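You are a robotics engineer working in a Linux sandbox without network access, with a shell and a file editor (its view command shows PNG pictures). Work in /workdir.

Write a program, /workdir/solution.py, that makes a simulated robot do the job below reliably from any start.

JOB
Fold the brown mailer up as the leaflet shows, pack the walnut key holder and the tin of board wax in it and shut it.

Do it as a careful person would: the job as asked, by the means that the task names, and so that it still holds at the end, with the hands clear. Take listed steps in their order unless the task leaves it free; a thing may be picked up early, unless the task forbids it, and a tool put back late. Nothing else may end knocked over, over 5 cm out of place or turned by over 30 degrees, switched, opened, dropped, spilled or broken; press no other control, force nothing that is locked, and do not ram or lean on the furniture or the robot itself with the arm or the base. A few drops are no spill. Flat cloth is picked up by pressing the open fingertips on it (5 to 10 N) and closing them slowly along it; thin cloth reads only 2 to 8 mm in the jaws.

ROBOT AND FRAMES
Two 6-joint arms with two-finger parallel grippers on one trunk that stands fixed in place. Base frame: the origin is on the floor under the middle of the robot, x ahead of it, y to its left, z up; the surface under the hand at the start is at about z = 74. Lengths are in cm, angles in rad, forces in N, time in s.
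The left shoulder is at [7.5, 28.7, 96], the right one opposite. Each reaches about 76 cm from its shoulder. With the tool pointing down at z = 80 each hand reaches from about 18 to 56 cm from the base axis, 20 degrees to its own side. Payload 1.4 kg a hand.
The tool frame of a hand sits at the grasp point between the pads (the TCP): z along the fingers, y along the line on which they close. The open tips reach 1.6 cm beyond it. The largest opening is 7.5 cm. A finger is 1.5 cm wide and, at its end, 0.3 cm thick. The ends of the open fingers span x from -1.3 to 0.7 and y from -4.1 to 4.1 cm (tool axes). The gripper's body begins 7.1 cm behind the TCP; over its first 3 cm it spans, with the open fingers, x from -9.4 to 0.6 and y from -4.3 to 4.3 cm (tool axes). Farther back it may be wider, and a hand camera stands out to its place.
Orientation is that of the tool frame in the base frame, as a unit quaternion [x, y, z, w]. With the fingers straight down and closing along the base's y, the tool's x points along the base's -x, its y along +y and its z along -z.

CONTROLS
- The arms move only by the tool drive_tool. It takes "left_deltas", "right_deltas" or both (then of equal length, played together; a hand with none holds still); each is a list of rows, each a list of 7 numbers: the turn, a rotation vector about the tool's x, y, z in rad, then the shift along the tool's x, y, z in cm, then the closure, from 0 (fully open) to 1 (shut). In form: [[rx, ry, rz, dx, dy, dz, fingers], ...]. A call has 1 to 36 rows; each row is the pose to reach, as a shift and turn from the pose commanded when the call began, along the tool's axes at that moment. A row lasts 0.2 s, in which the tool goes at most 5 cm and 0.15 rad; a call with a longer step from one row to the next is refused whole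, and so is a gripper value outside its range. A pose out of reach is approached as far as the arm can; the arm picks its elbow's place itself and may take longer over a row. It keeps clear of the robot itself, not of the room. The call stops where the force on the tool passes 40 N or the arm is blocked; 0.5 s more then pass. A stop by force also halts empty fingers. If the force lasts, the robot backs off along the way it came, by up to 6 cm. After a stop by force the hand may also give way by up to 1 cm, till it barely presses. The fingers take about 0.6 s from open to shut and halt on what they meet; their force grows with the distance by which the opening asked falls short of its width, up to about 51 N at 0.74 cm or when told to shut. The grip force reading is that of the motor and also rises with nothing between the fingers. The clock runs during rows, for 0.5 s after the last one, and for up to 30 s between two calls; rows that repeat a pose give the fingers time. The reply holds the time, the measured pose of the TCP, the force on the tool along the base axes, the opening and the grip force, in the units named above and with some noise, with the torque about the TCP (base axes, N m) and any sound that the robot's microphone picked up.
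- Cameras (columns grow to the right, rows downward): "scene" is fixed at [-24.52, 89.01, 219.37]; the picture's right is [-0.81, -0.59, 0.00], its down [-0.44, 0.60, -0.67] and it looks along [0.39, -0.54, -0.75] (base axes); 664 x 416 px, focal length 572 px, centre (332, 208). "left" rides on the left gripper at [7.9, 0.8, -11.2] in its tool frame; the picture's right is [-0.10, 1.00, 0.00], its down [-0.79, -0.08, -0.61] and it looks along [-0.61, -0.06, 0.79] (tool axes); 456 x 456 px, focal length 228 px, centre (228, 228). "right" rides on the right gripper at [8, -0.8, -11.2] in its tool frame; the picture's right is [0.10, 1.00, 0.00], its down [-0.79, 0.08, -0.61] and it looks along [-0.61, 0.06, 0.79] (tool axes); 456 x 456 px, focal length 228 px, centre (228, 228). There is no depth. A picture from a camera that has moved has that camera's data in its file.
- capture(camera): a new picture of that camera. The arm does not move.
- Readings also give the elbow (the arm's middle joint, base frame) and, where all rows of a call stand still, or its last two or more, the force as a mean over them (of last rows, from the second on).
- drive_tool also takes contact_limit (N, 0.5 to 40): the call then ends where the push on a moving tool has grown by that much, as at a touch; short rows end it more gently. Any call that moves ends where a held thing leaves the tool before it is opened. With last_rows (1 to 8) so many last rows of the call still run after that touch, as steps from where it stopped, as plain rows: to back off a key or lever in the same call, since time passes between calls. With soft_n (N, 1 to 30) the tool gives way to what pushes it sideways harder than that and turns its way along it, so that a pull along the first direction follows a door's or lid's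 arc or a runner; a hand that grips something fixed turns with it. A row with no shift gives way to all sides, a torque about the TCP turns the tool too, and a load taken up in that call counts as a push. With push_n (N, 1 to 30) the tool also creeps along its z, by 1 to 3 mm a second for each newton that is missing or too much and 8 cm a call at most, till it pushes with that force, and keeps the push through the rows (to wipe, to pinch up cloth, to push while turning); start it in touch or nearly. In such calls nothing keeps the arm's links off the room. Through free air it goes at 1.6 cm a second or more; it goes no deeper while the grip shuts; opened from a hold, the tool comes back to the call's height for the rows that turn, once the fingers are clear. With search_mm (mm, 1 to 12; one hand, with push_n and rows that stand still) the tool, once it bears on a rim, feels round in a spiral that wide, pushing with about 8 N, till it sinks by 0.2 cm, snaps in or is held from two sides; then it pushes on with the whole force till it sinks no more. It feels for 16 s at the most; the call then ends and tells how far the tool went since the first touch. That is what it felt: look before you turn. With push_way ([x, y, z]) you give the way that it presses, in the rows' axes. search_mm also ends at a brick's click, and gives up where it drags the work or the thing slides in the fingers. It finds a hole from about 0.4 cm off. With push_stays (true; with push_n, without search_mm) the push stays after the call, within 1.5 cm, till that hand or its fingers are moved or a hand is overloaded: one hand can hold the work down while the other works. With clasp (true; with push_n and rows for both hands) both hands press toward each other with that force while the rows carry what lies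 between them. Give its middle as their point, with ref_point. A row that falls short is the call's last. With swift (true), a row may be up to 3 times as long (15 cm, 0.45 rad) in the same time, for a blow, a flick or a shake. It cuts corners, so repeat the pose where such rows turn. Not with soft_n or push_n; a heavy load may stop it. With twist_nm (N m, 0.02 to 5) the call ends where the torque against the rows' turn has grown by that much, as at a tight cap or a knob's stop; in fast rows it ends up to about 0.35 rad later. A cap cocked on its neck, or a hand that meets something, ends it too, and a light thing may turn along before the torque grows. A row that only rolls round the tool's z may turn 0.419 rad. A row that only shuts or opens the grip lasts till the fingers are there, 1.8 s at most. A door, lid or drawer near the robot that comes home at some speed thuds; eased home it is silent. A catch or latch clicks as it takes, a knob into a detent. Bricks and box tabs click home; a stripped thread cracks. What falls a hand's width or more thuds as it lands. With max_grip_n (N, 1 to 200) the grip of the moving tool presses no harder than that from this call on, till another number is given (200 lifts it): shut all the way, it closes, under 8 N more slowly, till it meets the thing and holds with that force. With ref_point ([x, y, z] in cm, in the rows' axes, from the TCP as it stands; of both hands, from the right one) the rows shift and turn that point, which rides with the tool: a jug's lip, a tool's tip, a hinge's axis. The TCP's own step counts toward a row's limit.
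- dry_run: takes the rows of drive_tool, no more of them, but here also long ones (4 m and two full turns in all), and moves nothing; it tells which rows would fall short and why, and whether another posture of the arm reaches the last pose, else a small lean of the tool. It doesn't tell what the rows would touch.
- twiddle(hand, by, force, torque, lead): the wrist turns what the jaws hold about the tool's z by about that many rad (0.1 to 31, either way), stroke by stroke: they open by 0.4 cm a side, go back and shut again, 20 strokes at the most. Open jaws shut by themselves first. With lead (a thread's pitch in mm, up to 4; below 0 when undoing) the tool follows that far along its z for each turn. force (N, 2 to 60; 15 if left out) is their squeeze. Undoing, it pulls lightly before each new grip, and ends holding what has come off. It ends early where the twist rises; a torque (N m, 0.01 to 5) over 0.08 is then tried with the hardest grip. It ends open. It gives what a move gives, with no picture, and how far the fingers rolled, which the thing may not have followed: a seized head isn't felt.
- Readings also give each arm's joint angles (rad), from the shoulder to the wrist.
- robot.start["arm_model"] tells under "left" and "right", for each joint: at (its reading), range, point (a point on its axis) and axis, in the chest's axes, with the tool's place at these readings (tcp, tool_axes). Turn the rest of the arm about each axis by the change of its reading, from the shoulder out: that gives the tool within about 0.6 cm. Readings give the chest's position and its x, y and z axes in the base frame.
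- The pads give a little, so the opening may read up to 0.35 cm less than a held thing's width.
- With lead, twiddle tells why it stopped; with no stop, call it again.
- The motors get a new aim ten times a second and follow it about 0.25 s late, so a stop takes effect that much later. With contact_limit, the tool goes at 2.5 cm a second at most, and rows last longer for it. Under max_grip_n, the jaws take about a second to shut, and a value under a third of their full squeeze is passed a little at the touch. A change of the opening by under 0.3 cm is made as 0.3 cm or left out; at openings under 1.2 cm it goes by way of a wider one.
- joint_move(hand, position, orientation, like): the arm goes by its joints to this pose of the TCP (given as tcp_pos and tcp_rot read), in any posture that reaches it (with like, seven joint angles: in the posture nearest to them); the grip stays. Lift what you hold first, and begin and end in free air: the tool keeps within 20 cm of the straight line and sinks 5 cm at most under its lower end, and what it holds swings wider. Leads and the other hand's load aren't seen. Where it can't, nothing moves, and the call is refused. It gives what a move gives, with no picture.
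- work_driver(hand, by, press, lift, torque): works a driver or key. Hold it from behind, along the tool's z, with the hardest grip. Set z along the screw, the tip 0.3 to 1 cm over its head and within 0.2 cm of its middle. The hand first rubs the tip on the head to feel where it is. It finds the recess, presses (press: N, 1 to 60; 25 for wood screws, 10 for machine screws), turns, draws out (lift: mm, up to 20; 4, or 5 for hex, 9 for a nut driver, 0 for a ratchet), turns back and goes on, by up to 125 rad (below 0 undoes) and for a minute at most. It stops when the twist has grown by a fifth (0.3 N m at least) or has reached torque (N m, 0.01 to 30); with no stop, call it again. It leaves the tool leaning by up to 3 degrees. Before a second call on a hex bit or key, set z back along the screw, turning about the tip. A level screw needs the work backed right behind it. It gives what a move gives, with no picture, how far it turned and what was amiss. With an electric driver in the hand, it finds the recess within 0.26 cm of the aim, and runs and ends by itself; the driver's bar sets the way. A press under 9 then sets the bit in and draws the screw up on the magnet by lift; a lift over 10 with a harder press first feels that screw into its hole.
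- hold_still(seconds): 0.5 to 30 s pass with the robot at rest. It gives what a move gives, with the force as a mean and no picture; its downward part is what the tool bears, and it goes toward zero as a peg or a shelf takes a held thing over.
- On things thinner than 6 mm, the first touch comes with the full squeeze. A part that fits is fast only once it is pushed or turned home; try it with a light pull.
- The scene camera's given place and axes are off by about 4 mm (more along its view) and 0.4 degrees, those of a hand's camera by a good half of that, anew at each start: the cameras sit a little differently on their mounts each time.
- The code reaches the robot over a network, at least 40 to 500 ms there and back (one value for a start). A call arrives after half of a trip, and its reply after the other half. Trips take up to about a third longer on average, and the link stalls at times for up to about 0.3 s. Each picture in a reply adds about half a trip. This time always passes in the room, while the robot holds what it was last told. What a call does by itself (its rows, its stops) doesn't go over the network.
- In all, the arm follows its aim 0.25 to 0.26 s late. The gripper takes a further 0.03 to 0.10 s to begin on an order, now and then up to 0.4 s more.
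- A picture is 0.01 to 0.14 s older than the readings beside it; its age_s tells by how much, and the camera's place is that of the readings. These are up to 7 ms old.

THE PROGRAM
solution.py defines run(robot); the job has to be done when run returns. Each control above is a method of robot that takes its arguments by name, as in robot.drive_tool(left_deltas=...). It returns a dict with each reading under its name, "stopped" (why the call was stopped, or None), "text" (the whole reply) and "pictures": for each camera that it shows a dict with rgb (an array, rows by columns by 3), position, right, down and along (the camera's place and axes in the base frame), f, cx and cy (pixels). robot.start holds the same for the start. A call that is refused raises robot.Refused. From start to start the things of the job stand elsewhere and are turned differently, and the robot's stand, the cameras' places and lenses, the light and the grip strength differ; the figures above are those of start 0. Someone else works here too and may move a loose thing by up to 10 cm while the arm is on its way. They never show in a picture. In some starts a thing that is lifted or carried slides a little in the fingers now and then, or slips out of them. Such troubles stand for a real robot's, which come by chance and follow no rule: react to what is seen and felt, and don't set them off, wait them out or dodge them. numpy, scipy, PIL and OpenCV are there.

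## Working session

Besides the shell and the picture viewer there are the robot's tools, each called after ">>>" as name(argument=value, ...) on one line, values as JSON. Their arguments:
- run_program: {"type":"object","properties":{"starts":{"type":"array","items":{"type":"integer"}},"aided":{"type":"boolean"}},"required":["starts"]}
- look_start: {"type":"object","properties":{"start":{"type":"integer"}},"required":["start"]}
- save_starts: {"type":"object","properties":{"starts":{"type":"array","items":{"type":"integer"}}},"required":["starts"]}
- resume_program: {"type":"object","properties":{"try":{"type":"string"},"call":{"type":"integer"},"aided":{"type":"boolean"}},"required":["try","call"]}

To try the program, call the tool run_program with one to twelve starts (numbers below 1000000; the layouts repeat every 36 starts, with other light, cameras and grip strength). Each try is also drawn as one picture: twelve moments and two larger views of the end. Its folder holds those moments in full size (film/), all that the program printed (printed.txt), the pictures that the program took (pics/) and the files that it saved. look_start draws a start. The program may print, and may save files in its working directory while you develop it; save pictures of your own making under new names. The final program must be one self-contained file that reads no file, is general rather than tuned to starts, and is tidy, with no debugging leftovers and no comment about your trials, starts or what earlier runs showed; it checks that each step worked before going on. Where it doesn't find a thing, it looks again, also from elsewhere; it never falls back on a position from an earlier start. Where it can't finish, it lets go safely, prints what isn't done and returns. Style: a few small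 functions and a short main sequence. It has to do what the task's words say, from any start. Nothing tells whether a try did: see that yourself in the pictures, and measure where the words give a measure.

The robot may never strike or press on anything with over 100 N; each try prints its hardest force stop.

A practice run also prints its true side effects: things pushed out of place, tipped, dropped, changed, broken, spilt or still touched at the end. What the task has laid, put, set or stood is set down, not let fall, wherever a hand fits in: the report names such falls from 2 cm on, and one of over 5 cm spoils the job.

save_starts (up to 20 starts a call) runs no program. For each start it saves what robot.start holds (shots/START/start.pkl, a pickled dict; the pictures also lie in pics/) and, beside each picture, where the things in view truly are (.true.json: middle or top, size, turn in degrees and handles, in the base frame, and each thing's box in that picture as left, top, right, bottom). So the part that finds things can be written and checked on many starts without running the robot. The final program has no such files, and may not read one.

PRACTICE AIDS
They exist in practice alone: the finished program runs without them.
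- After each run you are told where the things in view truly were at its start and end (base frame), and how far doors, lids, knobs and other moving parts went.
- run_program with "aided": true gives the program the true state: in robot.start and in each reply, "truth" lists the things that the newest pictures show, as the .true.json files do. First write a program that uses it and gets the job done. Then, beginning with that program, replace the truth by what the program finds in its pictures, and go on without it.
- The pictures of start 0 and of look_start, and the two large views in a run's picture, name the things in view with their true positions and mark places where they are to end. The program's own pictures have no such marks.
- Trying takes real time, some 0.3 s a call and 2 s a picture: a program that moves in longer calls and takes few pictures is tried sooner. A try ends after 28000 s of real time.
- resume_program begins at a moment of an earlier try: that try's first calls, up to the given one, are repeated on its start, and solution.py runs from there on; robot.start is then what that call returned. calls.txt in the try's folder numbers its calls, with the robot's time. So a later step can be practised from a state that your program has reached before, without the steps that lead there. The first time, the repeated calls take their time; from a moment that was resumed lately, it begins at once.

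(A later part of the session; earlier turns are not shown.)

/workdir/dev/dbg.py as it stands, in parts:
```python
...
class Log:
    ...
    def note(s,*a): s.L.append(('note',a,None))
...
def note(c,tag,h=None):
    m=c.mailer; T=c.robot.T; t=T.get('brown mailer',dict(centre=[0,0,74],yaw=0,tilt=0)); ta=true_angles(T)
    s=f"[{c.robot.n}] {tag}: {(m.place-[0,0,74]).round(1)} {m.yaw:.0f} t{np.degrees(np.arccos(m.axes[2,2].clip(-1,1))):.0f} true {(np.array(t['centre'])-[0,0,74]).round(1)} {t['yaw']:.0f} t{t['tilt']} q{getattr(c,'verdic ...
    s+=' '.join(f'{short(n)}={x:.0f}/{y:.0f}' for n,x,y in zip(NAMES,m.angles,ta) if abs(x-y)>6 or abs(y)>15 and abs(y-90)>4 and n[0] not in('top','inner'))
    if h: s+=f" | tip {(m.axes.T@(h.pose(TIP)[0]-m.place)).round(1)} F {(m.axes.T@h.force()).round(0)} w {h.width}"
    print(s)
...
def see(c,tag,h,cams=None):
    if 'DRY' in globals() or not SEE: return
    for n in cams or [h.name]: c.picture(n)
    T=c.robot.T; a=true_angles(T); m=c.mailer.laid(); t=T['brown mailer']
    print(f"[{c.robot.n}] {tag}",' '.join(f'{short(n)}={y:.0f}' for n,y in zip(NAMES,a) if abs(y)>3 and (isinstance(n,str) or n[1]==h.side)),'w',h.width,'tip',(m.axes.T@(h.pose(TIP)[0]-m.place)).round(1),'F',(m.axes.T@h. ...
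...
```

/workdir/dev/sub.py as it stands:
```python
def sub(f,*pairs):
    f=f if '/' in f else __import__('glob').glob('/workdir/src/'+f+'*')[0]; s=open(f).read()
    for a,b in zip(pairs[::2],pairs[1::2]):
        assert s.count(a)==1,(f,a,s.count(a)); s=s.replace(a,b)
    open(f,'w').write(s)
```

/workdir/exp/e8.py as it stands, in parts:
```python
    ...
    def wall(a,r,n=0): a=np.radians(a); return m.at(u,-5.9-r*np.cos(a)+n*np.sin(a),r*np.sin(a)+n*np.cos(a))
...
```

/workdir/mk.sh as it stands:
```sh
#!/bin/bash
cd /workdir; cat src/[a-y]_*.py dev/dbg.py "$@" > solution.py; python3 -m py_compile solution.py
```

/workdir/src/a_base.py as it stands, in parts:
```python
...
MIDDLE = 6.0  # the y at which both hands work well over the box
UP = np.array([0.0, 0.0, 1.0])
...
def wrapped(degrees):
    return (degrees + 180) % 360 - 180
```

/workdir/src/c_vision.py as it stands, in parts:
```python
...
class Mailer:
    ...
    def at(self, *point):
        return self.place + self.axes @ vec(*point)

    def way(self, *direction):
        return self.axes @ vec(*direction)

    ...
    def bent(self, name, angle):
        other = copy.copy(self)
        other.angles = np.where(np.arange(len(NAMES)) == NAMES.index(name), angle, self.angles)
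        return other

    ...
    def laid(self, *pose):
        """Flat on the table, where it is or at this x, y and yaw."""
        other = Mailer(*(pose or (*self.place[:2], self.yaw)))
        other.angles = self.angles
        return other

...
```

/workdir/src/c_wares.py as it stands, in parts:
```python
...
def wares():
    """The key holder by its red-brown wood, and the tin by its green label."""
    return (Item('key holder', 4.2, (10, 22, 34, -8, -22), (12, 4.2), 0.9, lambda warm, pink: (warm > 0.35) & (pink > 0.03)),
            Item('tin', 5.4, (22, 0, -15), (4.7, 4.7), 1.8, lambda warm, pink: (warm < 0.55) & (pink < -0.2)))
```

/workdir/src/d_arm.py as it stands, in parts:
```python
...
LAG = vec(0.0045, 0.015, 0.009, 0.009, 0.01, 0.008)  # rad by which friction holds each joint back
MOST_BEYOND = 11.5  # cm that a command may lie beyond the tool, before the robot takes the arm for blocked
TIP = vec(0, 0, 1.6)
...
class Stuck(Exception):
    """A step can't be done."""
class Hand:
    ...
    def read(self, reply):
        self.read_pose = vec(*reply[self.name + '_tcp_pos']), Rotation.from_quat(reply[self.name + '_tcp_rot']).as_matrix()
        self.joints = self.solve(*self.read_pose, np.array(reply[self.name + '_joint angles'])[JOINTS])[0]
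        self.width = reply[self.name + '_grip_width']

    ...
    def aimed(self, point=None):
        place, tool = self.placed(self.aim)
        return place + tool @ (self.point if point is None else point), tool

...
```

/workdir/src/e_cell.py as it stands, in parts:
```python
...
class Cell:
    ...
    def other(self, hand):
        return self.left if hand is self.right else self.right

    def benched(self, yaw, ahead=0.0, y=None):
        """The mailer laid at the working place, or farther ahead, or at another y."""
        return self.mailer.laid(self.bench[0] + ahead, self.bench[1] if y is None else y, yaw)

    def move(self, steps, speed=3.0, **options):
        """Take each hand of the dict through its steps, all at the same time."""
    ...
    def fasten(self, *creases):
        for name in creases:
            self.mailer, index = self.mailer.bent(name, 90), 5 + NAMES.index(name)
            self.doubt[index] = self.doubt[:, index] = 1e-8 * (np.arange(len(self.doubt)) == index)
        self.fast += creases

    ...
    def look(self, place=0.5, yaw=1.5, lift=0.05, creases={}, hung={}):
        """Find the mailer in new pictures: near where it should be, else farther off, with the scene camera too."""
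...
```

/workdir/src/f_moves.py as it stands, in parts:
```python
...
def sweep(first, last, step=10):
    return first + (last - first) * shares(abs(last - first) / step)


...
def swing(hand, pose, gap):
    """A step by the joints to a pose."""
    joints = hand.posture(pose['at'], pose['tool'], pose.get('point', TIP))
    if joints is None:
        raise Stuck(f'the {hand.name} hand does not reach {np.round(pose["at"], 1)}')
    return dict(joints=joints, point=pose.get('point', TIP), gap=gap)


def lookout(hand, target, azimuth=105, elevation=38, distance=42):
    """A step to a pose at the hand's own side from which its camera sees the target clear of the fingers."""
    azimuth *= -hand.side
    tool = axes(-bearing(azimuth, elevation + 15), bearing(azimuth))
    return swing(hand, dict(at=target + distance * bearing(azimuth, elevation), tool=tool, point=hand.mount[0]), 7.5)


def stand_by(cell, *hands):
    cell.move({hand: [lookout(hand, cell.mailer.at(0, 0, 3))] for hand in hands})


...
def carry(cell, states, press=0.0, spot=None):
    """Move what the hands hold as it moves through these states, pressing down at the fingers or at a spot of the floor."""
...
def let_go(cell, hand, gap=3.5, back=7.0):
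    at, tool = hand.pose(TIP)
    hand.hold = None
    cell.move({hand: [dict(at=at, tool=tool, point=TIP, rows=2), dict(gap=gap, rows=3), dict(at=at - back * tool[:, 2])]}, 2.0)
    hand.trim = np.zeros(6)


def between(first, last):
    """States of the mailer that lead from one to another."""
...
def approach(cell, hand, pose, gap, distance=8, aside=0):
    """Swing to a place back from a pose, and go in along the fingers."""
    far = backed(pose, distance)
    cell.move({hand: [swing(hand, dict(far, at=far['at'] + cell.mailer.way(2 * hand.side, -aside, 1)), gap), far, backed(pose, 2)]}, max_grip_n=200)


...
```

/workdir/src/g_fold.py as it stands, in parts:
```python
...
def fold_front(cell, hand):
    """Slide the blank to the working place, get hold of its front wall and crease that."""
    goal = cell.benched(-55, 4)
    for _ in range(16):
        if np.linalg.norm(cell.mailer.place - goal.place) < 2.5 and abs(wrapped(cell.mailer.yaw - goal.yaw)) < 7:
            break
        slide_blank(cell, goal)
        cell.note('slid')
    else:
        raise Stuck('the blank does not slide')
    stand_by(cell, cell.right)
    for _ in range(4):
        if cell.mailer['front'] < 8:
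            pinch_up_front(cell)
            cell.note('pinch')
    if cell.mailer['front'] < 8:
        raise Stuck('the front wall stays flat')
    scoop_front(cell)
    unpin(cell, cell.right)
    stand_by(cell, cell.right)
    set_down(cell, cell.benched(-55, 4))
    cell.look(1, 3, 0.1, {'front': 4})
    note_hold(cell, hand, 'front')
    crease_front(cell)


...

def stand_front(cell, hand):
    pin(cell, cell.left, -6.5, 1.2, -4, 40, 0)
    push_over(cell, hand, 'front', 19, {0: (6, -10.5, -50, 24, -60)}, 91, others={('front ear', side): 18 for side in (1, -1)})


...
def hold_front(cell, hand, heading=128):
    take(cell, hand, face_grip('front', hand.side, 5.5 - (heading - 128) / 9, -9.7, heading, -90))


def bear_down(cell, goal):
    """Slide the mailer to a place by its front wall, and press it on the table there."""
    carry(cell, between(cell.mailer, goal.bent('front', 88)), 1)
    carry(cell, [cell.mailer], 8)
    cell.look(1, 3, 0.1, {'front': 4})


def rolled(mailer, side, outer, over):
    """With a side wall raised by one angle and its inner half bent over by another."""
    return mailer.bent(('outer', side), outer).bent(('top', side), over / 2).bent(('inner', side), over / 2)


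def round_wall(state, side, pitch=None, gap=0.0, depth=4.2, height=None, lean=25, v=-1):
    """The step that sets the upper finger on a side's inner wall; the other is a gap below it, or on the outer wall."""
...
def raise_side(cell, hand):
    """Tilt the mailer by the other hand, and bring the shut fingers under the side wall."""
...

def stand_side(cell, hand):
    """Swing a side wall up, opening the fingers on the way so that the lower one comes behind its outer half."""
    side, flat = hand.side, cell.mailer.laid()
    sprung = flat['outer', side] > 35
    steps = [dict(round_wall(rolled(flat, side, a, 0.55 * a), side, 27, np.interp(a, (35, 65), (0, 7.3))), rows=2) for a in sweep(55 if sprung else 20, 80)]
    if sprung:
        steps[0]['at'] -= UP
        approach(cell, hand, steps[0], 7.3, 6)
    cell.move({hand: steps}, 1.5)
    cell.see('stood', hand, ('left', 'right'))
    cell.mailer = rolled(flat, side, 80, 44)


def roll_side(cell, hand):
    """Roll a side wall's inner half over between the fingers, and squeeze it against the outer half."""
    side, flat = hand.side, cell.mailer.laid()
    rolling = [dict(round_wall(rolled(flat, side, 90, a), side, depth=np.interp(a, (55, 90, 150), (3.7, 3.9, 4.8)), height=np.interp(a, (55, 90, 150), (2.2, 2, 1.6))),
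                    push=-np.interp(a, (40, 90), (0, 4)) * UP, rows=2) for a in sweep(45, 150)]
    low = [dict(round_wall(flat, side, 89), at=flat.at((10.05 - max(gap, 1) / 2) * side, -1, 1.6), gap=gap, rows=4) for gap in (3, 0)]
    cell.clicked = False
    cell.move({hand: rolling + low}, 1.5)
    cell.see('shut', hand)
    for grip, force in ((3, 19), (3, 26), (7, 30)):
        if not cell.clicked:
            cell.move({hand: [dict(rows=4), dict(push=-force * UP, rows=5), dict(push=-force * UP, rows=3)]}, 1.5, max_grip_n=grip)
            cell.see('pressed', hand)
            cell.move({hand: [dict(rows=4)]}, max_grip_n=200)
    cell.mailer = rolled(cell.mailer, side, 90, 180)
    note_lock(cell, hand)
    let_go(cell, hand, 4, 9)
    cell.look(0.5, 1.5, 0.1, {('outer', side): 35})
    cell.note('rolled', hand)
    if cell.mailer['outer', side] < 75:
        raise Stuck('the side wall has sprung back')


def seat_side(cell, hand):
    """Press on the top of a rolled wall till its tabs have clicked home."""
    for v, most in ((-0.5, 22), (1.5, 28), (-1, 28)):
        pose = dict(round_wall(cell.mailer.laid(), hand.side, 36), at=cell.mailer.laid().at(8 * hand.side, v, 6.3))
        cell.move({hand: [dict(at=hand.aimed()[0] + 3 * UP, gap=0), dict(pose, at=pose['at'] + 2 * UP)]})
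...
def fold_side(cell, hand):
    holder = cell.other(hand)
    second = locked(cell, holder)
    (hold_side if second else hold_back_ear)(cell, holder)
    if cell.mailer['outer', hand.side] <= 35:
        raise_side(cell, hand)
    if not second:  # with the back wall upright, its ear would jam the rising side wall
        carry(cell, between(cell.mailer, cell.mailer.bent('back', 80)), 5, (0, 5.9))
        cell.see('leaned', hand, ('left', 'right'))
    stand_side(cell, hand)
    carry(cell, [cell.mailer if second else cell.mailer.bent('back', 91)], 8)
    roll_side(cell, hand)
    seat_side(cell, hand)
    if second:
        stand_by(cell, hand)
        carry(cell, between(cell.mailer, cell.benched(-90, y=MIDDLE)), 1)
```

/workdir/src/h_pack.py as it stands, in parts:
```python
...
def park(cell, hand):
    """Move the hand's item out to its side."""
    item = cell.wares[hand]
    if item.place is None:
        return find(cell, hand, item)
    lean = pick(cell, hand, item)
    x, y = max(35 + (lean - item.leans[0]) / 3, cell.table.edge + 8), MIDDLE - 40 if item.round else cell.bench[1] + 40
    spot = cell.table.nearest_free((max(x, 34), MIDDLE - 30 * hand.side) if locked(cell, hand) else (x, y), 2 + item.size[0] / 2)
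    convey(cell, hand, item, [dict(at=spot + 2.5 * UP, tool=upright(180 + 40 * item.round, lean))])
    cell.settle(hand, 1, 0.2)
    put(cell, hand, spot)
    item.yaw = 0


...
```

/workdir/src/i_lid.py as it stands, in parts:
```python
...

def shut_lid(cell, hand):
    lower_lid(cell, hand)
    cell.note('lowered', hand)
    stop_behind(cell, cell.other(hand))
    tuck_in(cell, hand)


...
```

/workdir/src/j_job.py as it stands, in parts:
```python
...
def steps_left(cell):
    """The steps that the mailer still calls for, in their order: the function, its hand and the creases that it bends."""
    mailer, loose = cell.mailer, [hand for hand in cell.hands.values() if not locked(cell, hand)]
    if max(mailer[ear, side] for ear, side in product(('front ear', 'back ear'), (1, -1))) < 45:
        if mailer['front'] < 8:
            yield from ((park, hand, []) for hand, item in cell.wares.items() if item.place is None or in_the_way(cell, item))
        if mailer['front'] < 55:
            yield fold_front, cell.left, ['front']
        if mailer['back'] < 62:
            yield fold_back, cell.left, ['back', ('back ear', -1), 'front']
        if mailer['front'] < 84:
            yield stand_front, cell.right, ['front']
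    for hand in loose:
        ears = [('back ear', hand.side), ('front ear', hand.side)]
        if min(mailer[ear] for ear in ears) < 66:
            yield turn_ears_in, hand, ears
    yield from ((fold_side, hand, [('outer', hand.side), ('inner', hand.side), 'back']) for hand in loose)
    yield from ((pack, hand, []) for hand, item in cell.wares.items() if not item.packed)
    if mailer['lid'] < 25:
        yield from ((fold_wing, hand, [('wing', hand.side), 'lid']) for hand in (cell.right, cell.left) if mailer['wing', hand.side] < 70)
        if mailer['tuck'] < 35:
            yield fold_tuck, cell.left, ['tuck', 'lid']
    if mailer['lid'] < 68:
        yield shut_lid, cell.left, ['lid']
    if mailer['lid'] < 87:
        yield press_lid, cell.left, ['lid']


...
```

```bash
cd /workdir; cat > /tmp/e1.py <<'E'
exec(open('dev/sub.py').read())
s=open('src/g_fold.py').read()
a=s.index('def stand_side'); 
s=s[:a]+'''def stand_side(cell, hand):
    """Swing a side wall up, opening the fingers on the way so that the lower one comes behind its outer half."""
    side, flat = hand.side, cell.mailer.laid()
    sprung = flat['outer', side] > 35
    steps = [dict(round_wall(rolled(flat, side, a, 0.4 * a), side, 27, np.interp(a, (35, 65), (0, 7.3)), 4.2 if sprung else np.interp(a, (20, 50), (4.2, 2.4))), rows=2)
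             for a in sweep(55 if sprung else 20, 80)]
    if sprung:
        steps[0]['at'] -= UP
        approach(cell, hand, steps[0], 7.3, 6)
    cell.move({hand: steps}, 1.5)
    cell.see('stood', hand, ('left', 'right'))
    cell.mailer = rolled(flat, side, 80, 44)


def roll_side(cell, hand):
    """Roll a side wall's inner half over between the fingers, pressing its top flat on the way."""
    side, flat = hand.side, cell.mailer.laid()

    def step(angle):
        depth, height = np.interp(angle, (55, 90, 150), (3.7, 3.9, 4.8)), np.interp(angle, (55, 90, 150), (2.2, 2, 1.6))
        return dict(round_wall(rolled(flat, side, 90, angle), side, depth=depth, height=height), push=-np.interp(angle, (40, 90), (0, 4)) * UP, rows=2)

    on_top = round_wall(rolled(flat, side, 90, 170).bent(('inner', side), 40), side, depth=2.3, height=2.2)
    cell.move({hand: [step(a) for a in sweep(45, 95)] + [dict(on_top, push=-force * UP, rows=5) for force in (4, 14)] + [step(a) for a in sweep(120, 150)]}, 1.5)
    cell.see('rolled', hand)


def squeeze_side(cell, hand):
    """Squeeze a rolled wall's halves together, and draw the inner one down till its tabs are in their slots."""
    side, flat = hand.side, cell.mailer.laid()

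    def astride(gap, tilt=0):
        return dict(round_wall(flat, side, 89 + tilt), at=flat.at((10.05 - max(gap, 1) / 2 + tilt / 14) * side, -1, 2), gap=gap, rows=4)

    cell.clicked = False
    cell.move({hand: [astride(3), astride(0)]}, 1.5)
    cell.see('shut', hand)
    cell.move({hand: [dict(rows=4), dict(push=-19 * UP, rows=5), dict(push=-19 * UP, rows=3)]}, 1.5, max_grip_n=3)
    cell.see('pressed', hand)
    cell.move({hand: [dict(rows=4)]}, max_grip_n=200)
    if not cell.clicked:
        cell.move({hand: [dict(gap=1.4, rows=3), astride(1.4)] + [dict(astride(1.4, tilt), push=-5 * UP) for tilt in (4, 7, 10, 12)]}, 1.5)
        cell.see('tilted', hand)
    cell.mailer = rolled(cell.mailer, side, 90, 180)
    note_lock(cell, hand)
    let_go(cell, hand, 4, 9)
    cell.look(0.5, 1.5, 0.1, {('outer', side): 35})
    cell.note('squeezed', hand)
    if cell.mailer['outer', side] < 75:
        cell.mailer = cell.mailer.bent(('top', side), 38).bent(('inner', side), 65)
        raise Stuck('the side wall has sprung back')


def seat_side(cell, hand):
    """Press on the top of a rolled wall till its tabs have clicked home."""
    for v, most in ((-0.5, 22), (1.5, 28), (-1, 28)):
        pose = dict(round_wall(cell.mailer.laid(), hand.side, 36), at=cell.mailer.laid().at(8 * hand.side, v, 6.3))
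        cell.move({hand: [dict(at=hand.aimed()[0] + 3 * UP, gap=0), swing(hand, dict(pose, at=pose['at'] + 5 * UP), 0), dict(pose, at=pose['at'] + 2 * UP)]})
        cell.move({hand: [dict(pose, push=-force * UP, rows=4) for force in (4, 12, most, most)]}, 1)
        cell.move({hand: [dict(rows=3), dict(at=pose['at'] + 6 * UP)]})
        note_lock(cell, hand)
        if locked(cell, hand):
            return
    raise Stuck('the tabs do not click home')


def note_lock(cell, hand):
    if cell.clicked:
        cell.fasten(*[(name, hand.side) for name in ('outer', 'top', 'inner', 'front ear', 'back ear')])


def locked(cell, hand):
    return ('outer', hand.side) in cell.fast


def fold_side(cell, hand):
    """Fold and lock a side wall. Till the first is locked, the other hand has to hold the back wall up."""
    holder = cell.other(hand)
    first = not locked(cell, holder)
    bring(cell, holder, cell.benched(-90))
    (hold_back_ear if first else hold_side)(cell, holder)
    if cell.mailer['outer', hand.side] <= 35:
        raise_side(cell, hand)
    if first:  # an upright back wall would jam the rising side wall with its ear, and then rub on its end
        carry(cell, between(cell.mailer, cell.mailer.bent('back', 80)), 5, (0, 5.9))
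    stand_side(cell, hand)
    carry(cell, [cell.mailer.bent('back', 87) if first else cell.mailer], 6, first and (0, 5.9))
    roll_side(cell, hand)
    squeeze_side(cell, hand)
    if not first and cell.bench[1] > MIDDLE + 4:
        stand_by(cell, hand)
        carry(cell, between(cell.mailer, cell.benched(-90, y=MIDDLE)), 1)
        cell.look(1, 3)
    seat_side(cell, hand)
'''
open('src/g_fold.py','w').write(s)
sub('g_','''def rolled(mailer''','''def bring(cell, hand, goal, within=3.5):
    """Slide the mailer to a place, unless it lies near it already."""
    if np.linalg.norm(cell.mailer.place - goal.place) > within or abs(wrapped(cell.mailer.yaw - goal.yaw)) > 3 * within:
        hold_front(cell, hand)
        bear_down(cell, goal)
        let_go(cell, hand)
        stand_by(cell, hand)


def rolled(mailer''',
'''    stand_by(cell, cell.right)
    for _ in range(4):
        if cell.mailer['front'] < 8:''','''    cell.move({cell.right: [lookout(cell.right, cell.mailer.place, elevation=34, distance=52)]})
    for _ in range(4):
        if cell.mailer['front'] < 8:''',
'''def stand_front(cell, hand):
''','''def stand_front(cell, hand):
    bring(cell, hand, cell.benched(-86))
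''')
sub('i_','''    holder = cell.other(hand)
    hold_front(cell, holder)  # slid by its lid, the box would shake what is in it to the front
    bear_down(cell, cell.benched(-90 - 20 * hand.side, y=2))
    let_go(cell, holder)
    stand_by(cell, holder)
''','''    holder = cell.other(hand)
    bring(cell, holder, cell.benched(-90 - 20 * hand.side, y=2), 1.5)
''','''def shut_lid(cell, hand):
''','''def shut_lid(cell, hand):
    if cell.mailer['lid'] < 25:
        bring(cell, cell.right, cell.benched(-102, y=9), 2.5)
''')
sub('h_','''    item = cell.wares[hand]
    if item.place is not None and grasp''','''    item = cell.wares[hand]
    bring(cell, hand, cell.benched(-90, y=MIDDLE))
    if item.place is not None and grasp''')
sub('d_','MOST_BEYOND = 11.5','MOST_BEYOND = 11')
sub('j_',"[('outer', hand.side), ('inner', hand.side), 'back']","[('outer', hand.side), ('top', hand.side), ('inner', hand.side), 'back']")
E
python3 /tmp/e1.py; ./mk.sh exp/g1.py; cat dev/all.sh; dev/all.sh 21 6 33 5 2>&1 | cut -c1-220 | head -70
```

```text
#!/bin/bash
cd /workdir; for b in "$@"; do echo $b; done | xargs -P2 -I{} sh -c 'python3 dev/dry.py {} > /tmp/d_{}.txt 2>&1'
for b in "$@"; do echo "$b $(grep '^edge' /tmp/d_$b.txt) $(grep -o '== park_.' /tmp/d_$b.txt | cut -c9 | tr -d '\n') | $(grep '!!' /tmp/d_$b.txt | python3 -c "
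import sys,re
W={}
for l in sys.stdin:
    st='/'.join(re.findall(r' (\w+):\d+',l)[:2])
    for k,v in re.findall(r'(arms|. body|. stand|. table) (-?[\d.]+)',l): W[st+':'+k]=min(W.get(st+':'+k,9),float(v))
print(', '.join(f'{k} {v}' for k,v in W.items() if v<(.7 if 'stand' in k[-6:] else -.35)))")"; grep 'TROUBLE\|Error' /tmp/d_$b.txt | head -1 | cut -c1-190; done
21 edge 27 bench [40.  8.] l | 
6 edge 17 bench [40. 18.] r | 
33 edge 17 bench [40. 16.] l | 
5 edge 17 bench [40. 16.] lr | 
```

```bash
cd /workdir && ls && wc -l src/*.py dev/dbg.py && cat mk.sh && cat dev/dbg.py
```

```text
__pycache__
dev
exp
mk.sh
pics
runs
shots
solution.py
src
src_bak_064
start0
view
   57 src/a_base.py
   94 src/b_model.py
  204 src/c_vision.py
   59 src/c_wares.py
  194 src/d_arm.py
  213 src/e_cell.py
  171 src/f_moves.py
  365 src/g_fold.py
  111 src/h_pack.py
  110 src/i_lid.py
   97 src/j_job.py
   96 dev/dbg.py
 1771 total
#!/bin/bash
cd /workdir; cat src/[a-y]_*.py dev/dbg.py "$@" > solution.py; python3 -m py_compile solution.py
import pickle,builtins
NOTES=[]
def print(*a):
    line=' '.join(map(str,a)); NOTES.append(line)
    if 'DRY' in globals() or 'LOUD' in globals(): builtins.print(line)
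    elif 'TROUBLE' in line or 'DONE' in line: builtins.print(line[:170])
np.set_printoptions(precision=2, suppress=True, linewidth=200)
DOWN=axes([0,0,-1],[-1,0,0])
class Log:
    def __init__(s,robot): s.r=robot; s.start=robot.start; s.Refused=robot.Refused; s.L=[('start',{},robot.start)]; s.T={}; s.n=0; s.take(robot.start)
    def take(s,r):
        for t in r.get('truth',[]): s.T[t['name']]=t
    def __getattr__(s,n):
        def f(**k):
            r=getattr(s.r,n)(**k); s.n+=1; r['n']=s.n; s.L.append((n,k,r))
            if n=='capture': s.take(r)
            else: [print('   SOUND',s.n,l[:150]) for l in r['text'].split('\n') if re.search('sound|hear|click|thud',l.lower())]
            return r
        return f
    def note(s,*a): s.L.append(('note',a,None))
    def save(s): open('notes.txt','w').write('\n'.join(NOTES)+'\n'); pickle.dump(s.L,open('log.pkl','wb')); pickle.dump(CK,open('ck.pkl','wb')); pickle.dump(FITS,open('fits.pkl','wb')); pickle.dump(LOOKS,open('looks.pkl','wb'))
def tname(n):
    if n=='floor': return 'brown mailer'
    if isinstance(n,str): return 'brown mailer '+dict(front='front wall',back='back wall',lid='lid',tuck='tuck flap')[n]
    return 'brown mailer '+('right ' if n[1]>0 else 'left ')+{'outer':'outer wall','top':'wall top','inner':'inner wall','wing':'lid wing'}.get(n[0],n[0])
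def short(n): return n if isinstance(n,str) else ('R' if n[1]>0 else 'L')+''.join(w[0] for w in n[0].split())
def true_angles(T): return np.array([0]+[T.get(tname(n),{}).get('now',0) for n in NAMES[1:]])
def true_mailer(T):
    t=T['brown mailer']; m=Mailer(*t['centre'][:2],t['yaw']); m.angles=true_angles(T); return m
def angs(a): return ' '.join(f'{short(n)}={x:.0f}' for n,x in zip(NAMES,a) if abs(x)>1)
def yaw_of(m): return np.degrees(np.arctan2(m.axes[1,0],m.axes[0,0]))
def note(c,tag,h=None):
    m=c.mailer; T=c.robot.T; t=T.get('brown mailer',dict(centre=[0,0,74],yaw=0,tilt=0)); ta=true_angles(T)
    s=f"[{c.robot.n}] {tag}: {(m.place-[0,0,74]).round(1)} {m.yaw:.0f} t{np.degrees(np.arccos(m.axes[2,2].clip(-1,1))):.0f} true {(np.array(t['centre'])-[0,0,74]).round(1)} {t['yaw']:.0f} t{t['tilt']} q{getattr(c,'verdict',vec(0,0)).astype(int)} "
    s+=' '.join(f'{short(n)}={x:.0f}/{y:.0f}' for n,x,y in zip(NAMES,m.angles,ta) if abs(x-y)>6 or abs(y)>15 and abs(y-90)>4 and n[0] not in('top','inner'))
    if h: s+=f" | tip {(m.axes.T@(h.pose(TIP)[0]-m.place)).round(1)} F {(m.axes.T@h.force()).round(0)} w {h.width}"
    print(s)
Cell.note=note
SEE=False
def see(c,tag,h,cams=None):
    if 'DRY' in globals() or not SEE: return
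    for n in cams or [h.name]: c.picture(n)
    T=c.robot.T; a=true_angles(T); m=c.mailer.laid(); t=T['brown mailer']
    print(f"[{c.robot.n}] {tag}",' '.join(f'{short(n)}={y:.0f}' for n,y in zip(NAMES,a) if abs(y)>3 and (isinstance(n,str) or n[1]==h.side)),'w',h.width,'tip',(m.axes.T@(h.pose(TIP)[0]-m.place)).round(1),'F',(m.axes.T@h.force()).round(0),t['centre'],t['yaw'])
Cell.see=see
def told(c,what,item=None):
    if item: print('  ',what,item,item.place[:2].round(1),round(item.yaw),[(t['centre'],t['yaw']) for n,t in c.robot.T.items() if item.name in n])
    else:
        import traceback; print(f'[{c.robot.n}] TROUBLE',str(what)[:150],[f'{f.name}:{f.lineno}' for f in traceback.extract_tb(what.__traceback__)][1:])
Cell.told=told
CK={}; FITS=[]; RESUME=None
def freeze(o): return {k:None if k=='load' else v for k,v in vars(o).items()}
def ck(c,name):
    d={k:v for k,v in vars(c).items() if k not in('robot','hands','left','right','mailer','wares','table')}
    CK[name]=(c.robot.n,pickle.dumps(dict(cell=d,mailer=c.mailer and freeze(c.mailer),left=freeze(c.left),right=freeze(c.right),T={n:{k:v for k,v in t.items() if k in('centre','yaw','tilt','now')} for n,t in c.robot.T.items()},
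        wares=[{k:v for k,v in vars(it).items() if k!='coloured'} for it in c.wares.values()],table=c.table and (c.table.edge,c.table.room[::10,::10].clip(0,40).astype(np.uint8)))))
def thaw(cls,d): o=cls.__new__(cls); vars(o).update(d); return o
_fit=Cell.fit
def _logfit(c,views,*a,**k):
    before=copy.copy(c.mailer); r=_fit(c,views,*a,**k)
    FITS.append(dict(n=c.robot.n,before=freeze(before),after=freeze(c.mailer),views=[(v.n,v.camera,v.eye,v.axes) for v in views],T=dict(c.robot.T),r=r)); return r
Cell.fit=_logfit
LOOKS=[]; _look=Cell.look
def _loglook(c,*a,**k):
    import sys; ck(c,'_'); LOOKS.append((*CK.pop('_'),a,k,sys._getframe(1).f_code.co_name,sys._getframe(2).f_code.co_name)); return _look(c,*a,**k)
Cell.look=_loglook
def revive(d,robot):
    d=pickle.loads(d); c=thaw(Cell,d['cell']); c.robot=robot; robot.T=d['T']; c.mailer=thaw(Mailer,d['mailer']); c.left,c.right=thaw(Hand,d['left']),thaw(Hand,d['right']); c.hands=dict(left=c.left,right=c.right)
    c.wares=dict(zip(c.hands.values(),wares())); [vars(it).update(v) for it,v in zip(c.wares.values(),d['wares'])]
    c.table=d['table'] and thaw(TableMap,dict(edge=d['table'][0],room=cv2.resize(d['table'][1].astype(np.float32),TOP_VIEW.shape[1::-1])))
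    [vars(h).setdefault(k,0) for h in c.hands.values() for k in("adrift",)]; vars(c).setdefault('fast',[]); vars(c).setdefault('clicked',False)
    [c.fasten(*[(n,h.side) for n in('outer','top','inner','front ear','back ear')]) for h in c.hands.values() if vars(h).pop('clicks',0)]; return c
_pic=Cell.picture
def _logpic(c,cam): v=_pic(c,cam); v.n=c.robot.n; return v
Cell.picture=_logpic
_attempt=attempt; UNTIL=None
class Enough(Exception): pass
def attempt(c,step,hand,creases):
    name=step.__name__+'_'+hand.name[0]
    if UNTIL and name.startswith(UNTIL): raise Enough
    _attempt(c,step,hand,creases); c.note('== '+name)
    while name in CK: name+='+'
    ck(c,name)
def run(robot):
    robot=Log(robot)
    try:
        if RESUME:
            import base64,zlib; name,robot.n,d=pickle.loads(zlib.decompress(base64.b85decode(RESUME))); c=revive(d,robot)
        else:
            c=Cell(robot); survey(c); c.note('== survey'); print('edge',round(c.table.edge,1),'bench',c.bench); [it.place is None or c.told('at',it) for it in c.wares.values()]; ck(c,'survey')
        work(c); print('DONE')
    except Enough: pass
    except Stuck as e:
        c.told(e)
        if 'DRY' not in globals(): [c.picture(n) for n in('left','right','scene')]; c.note('end')
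    finally: robot.save()
```

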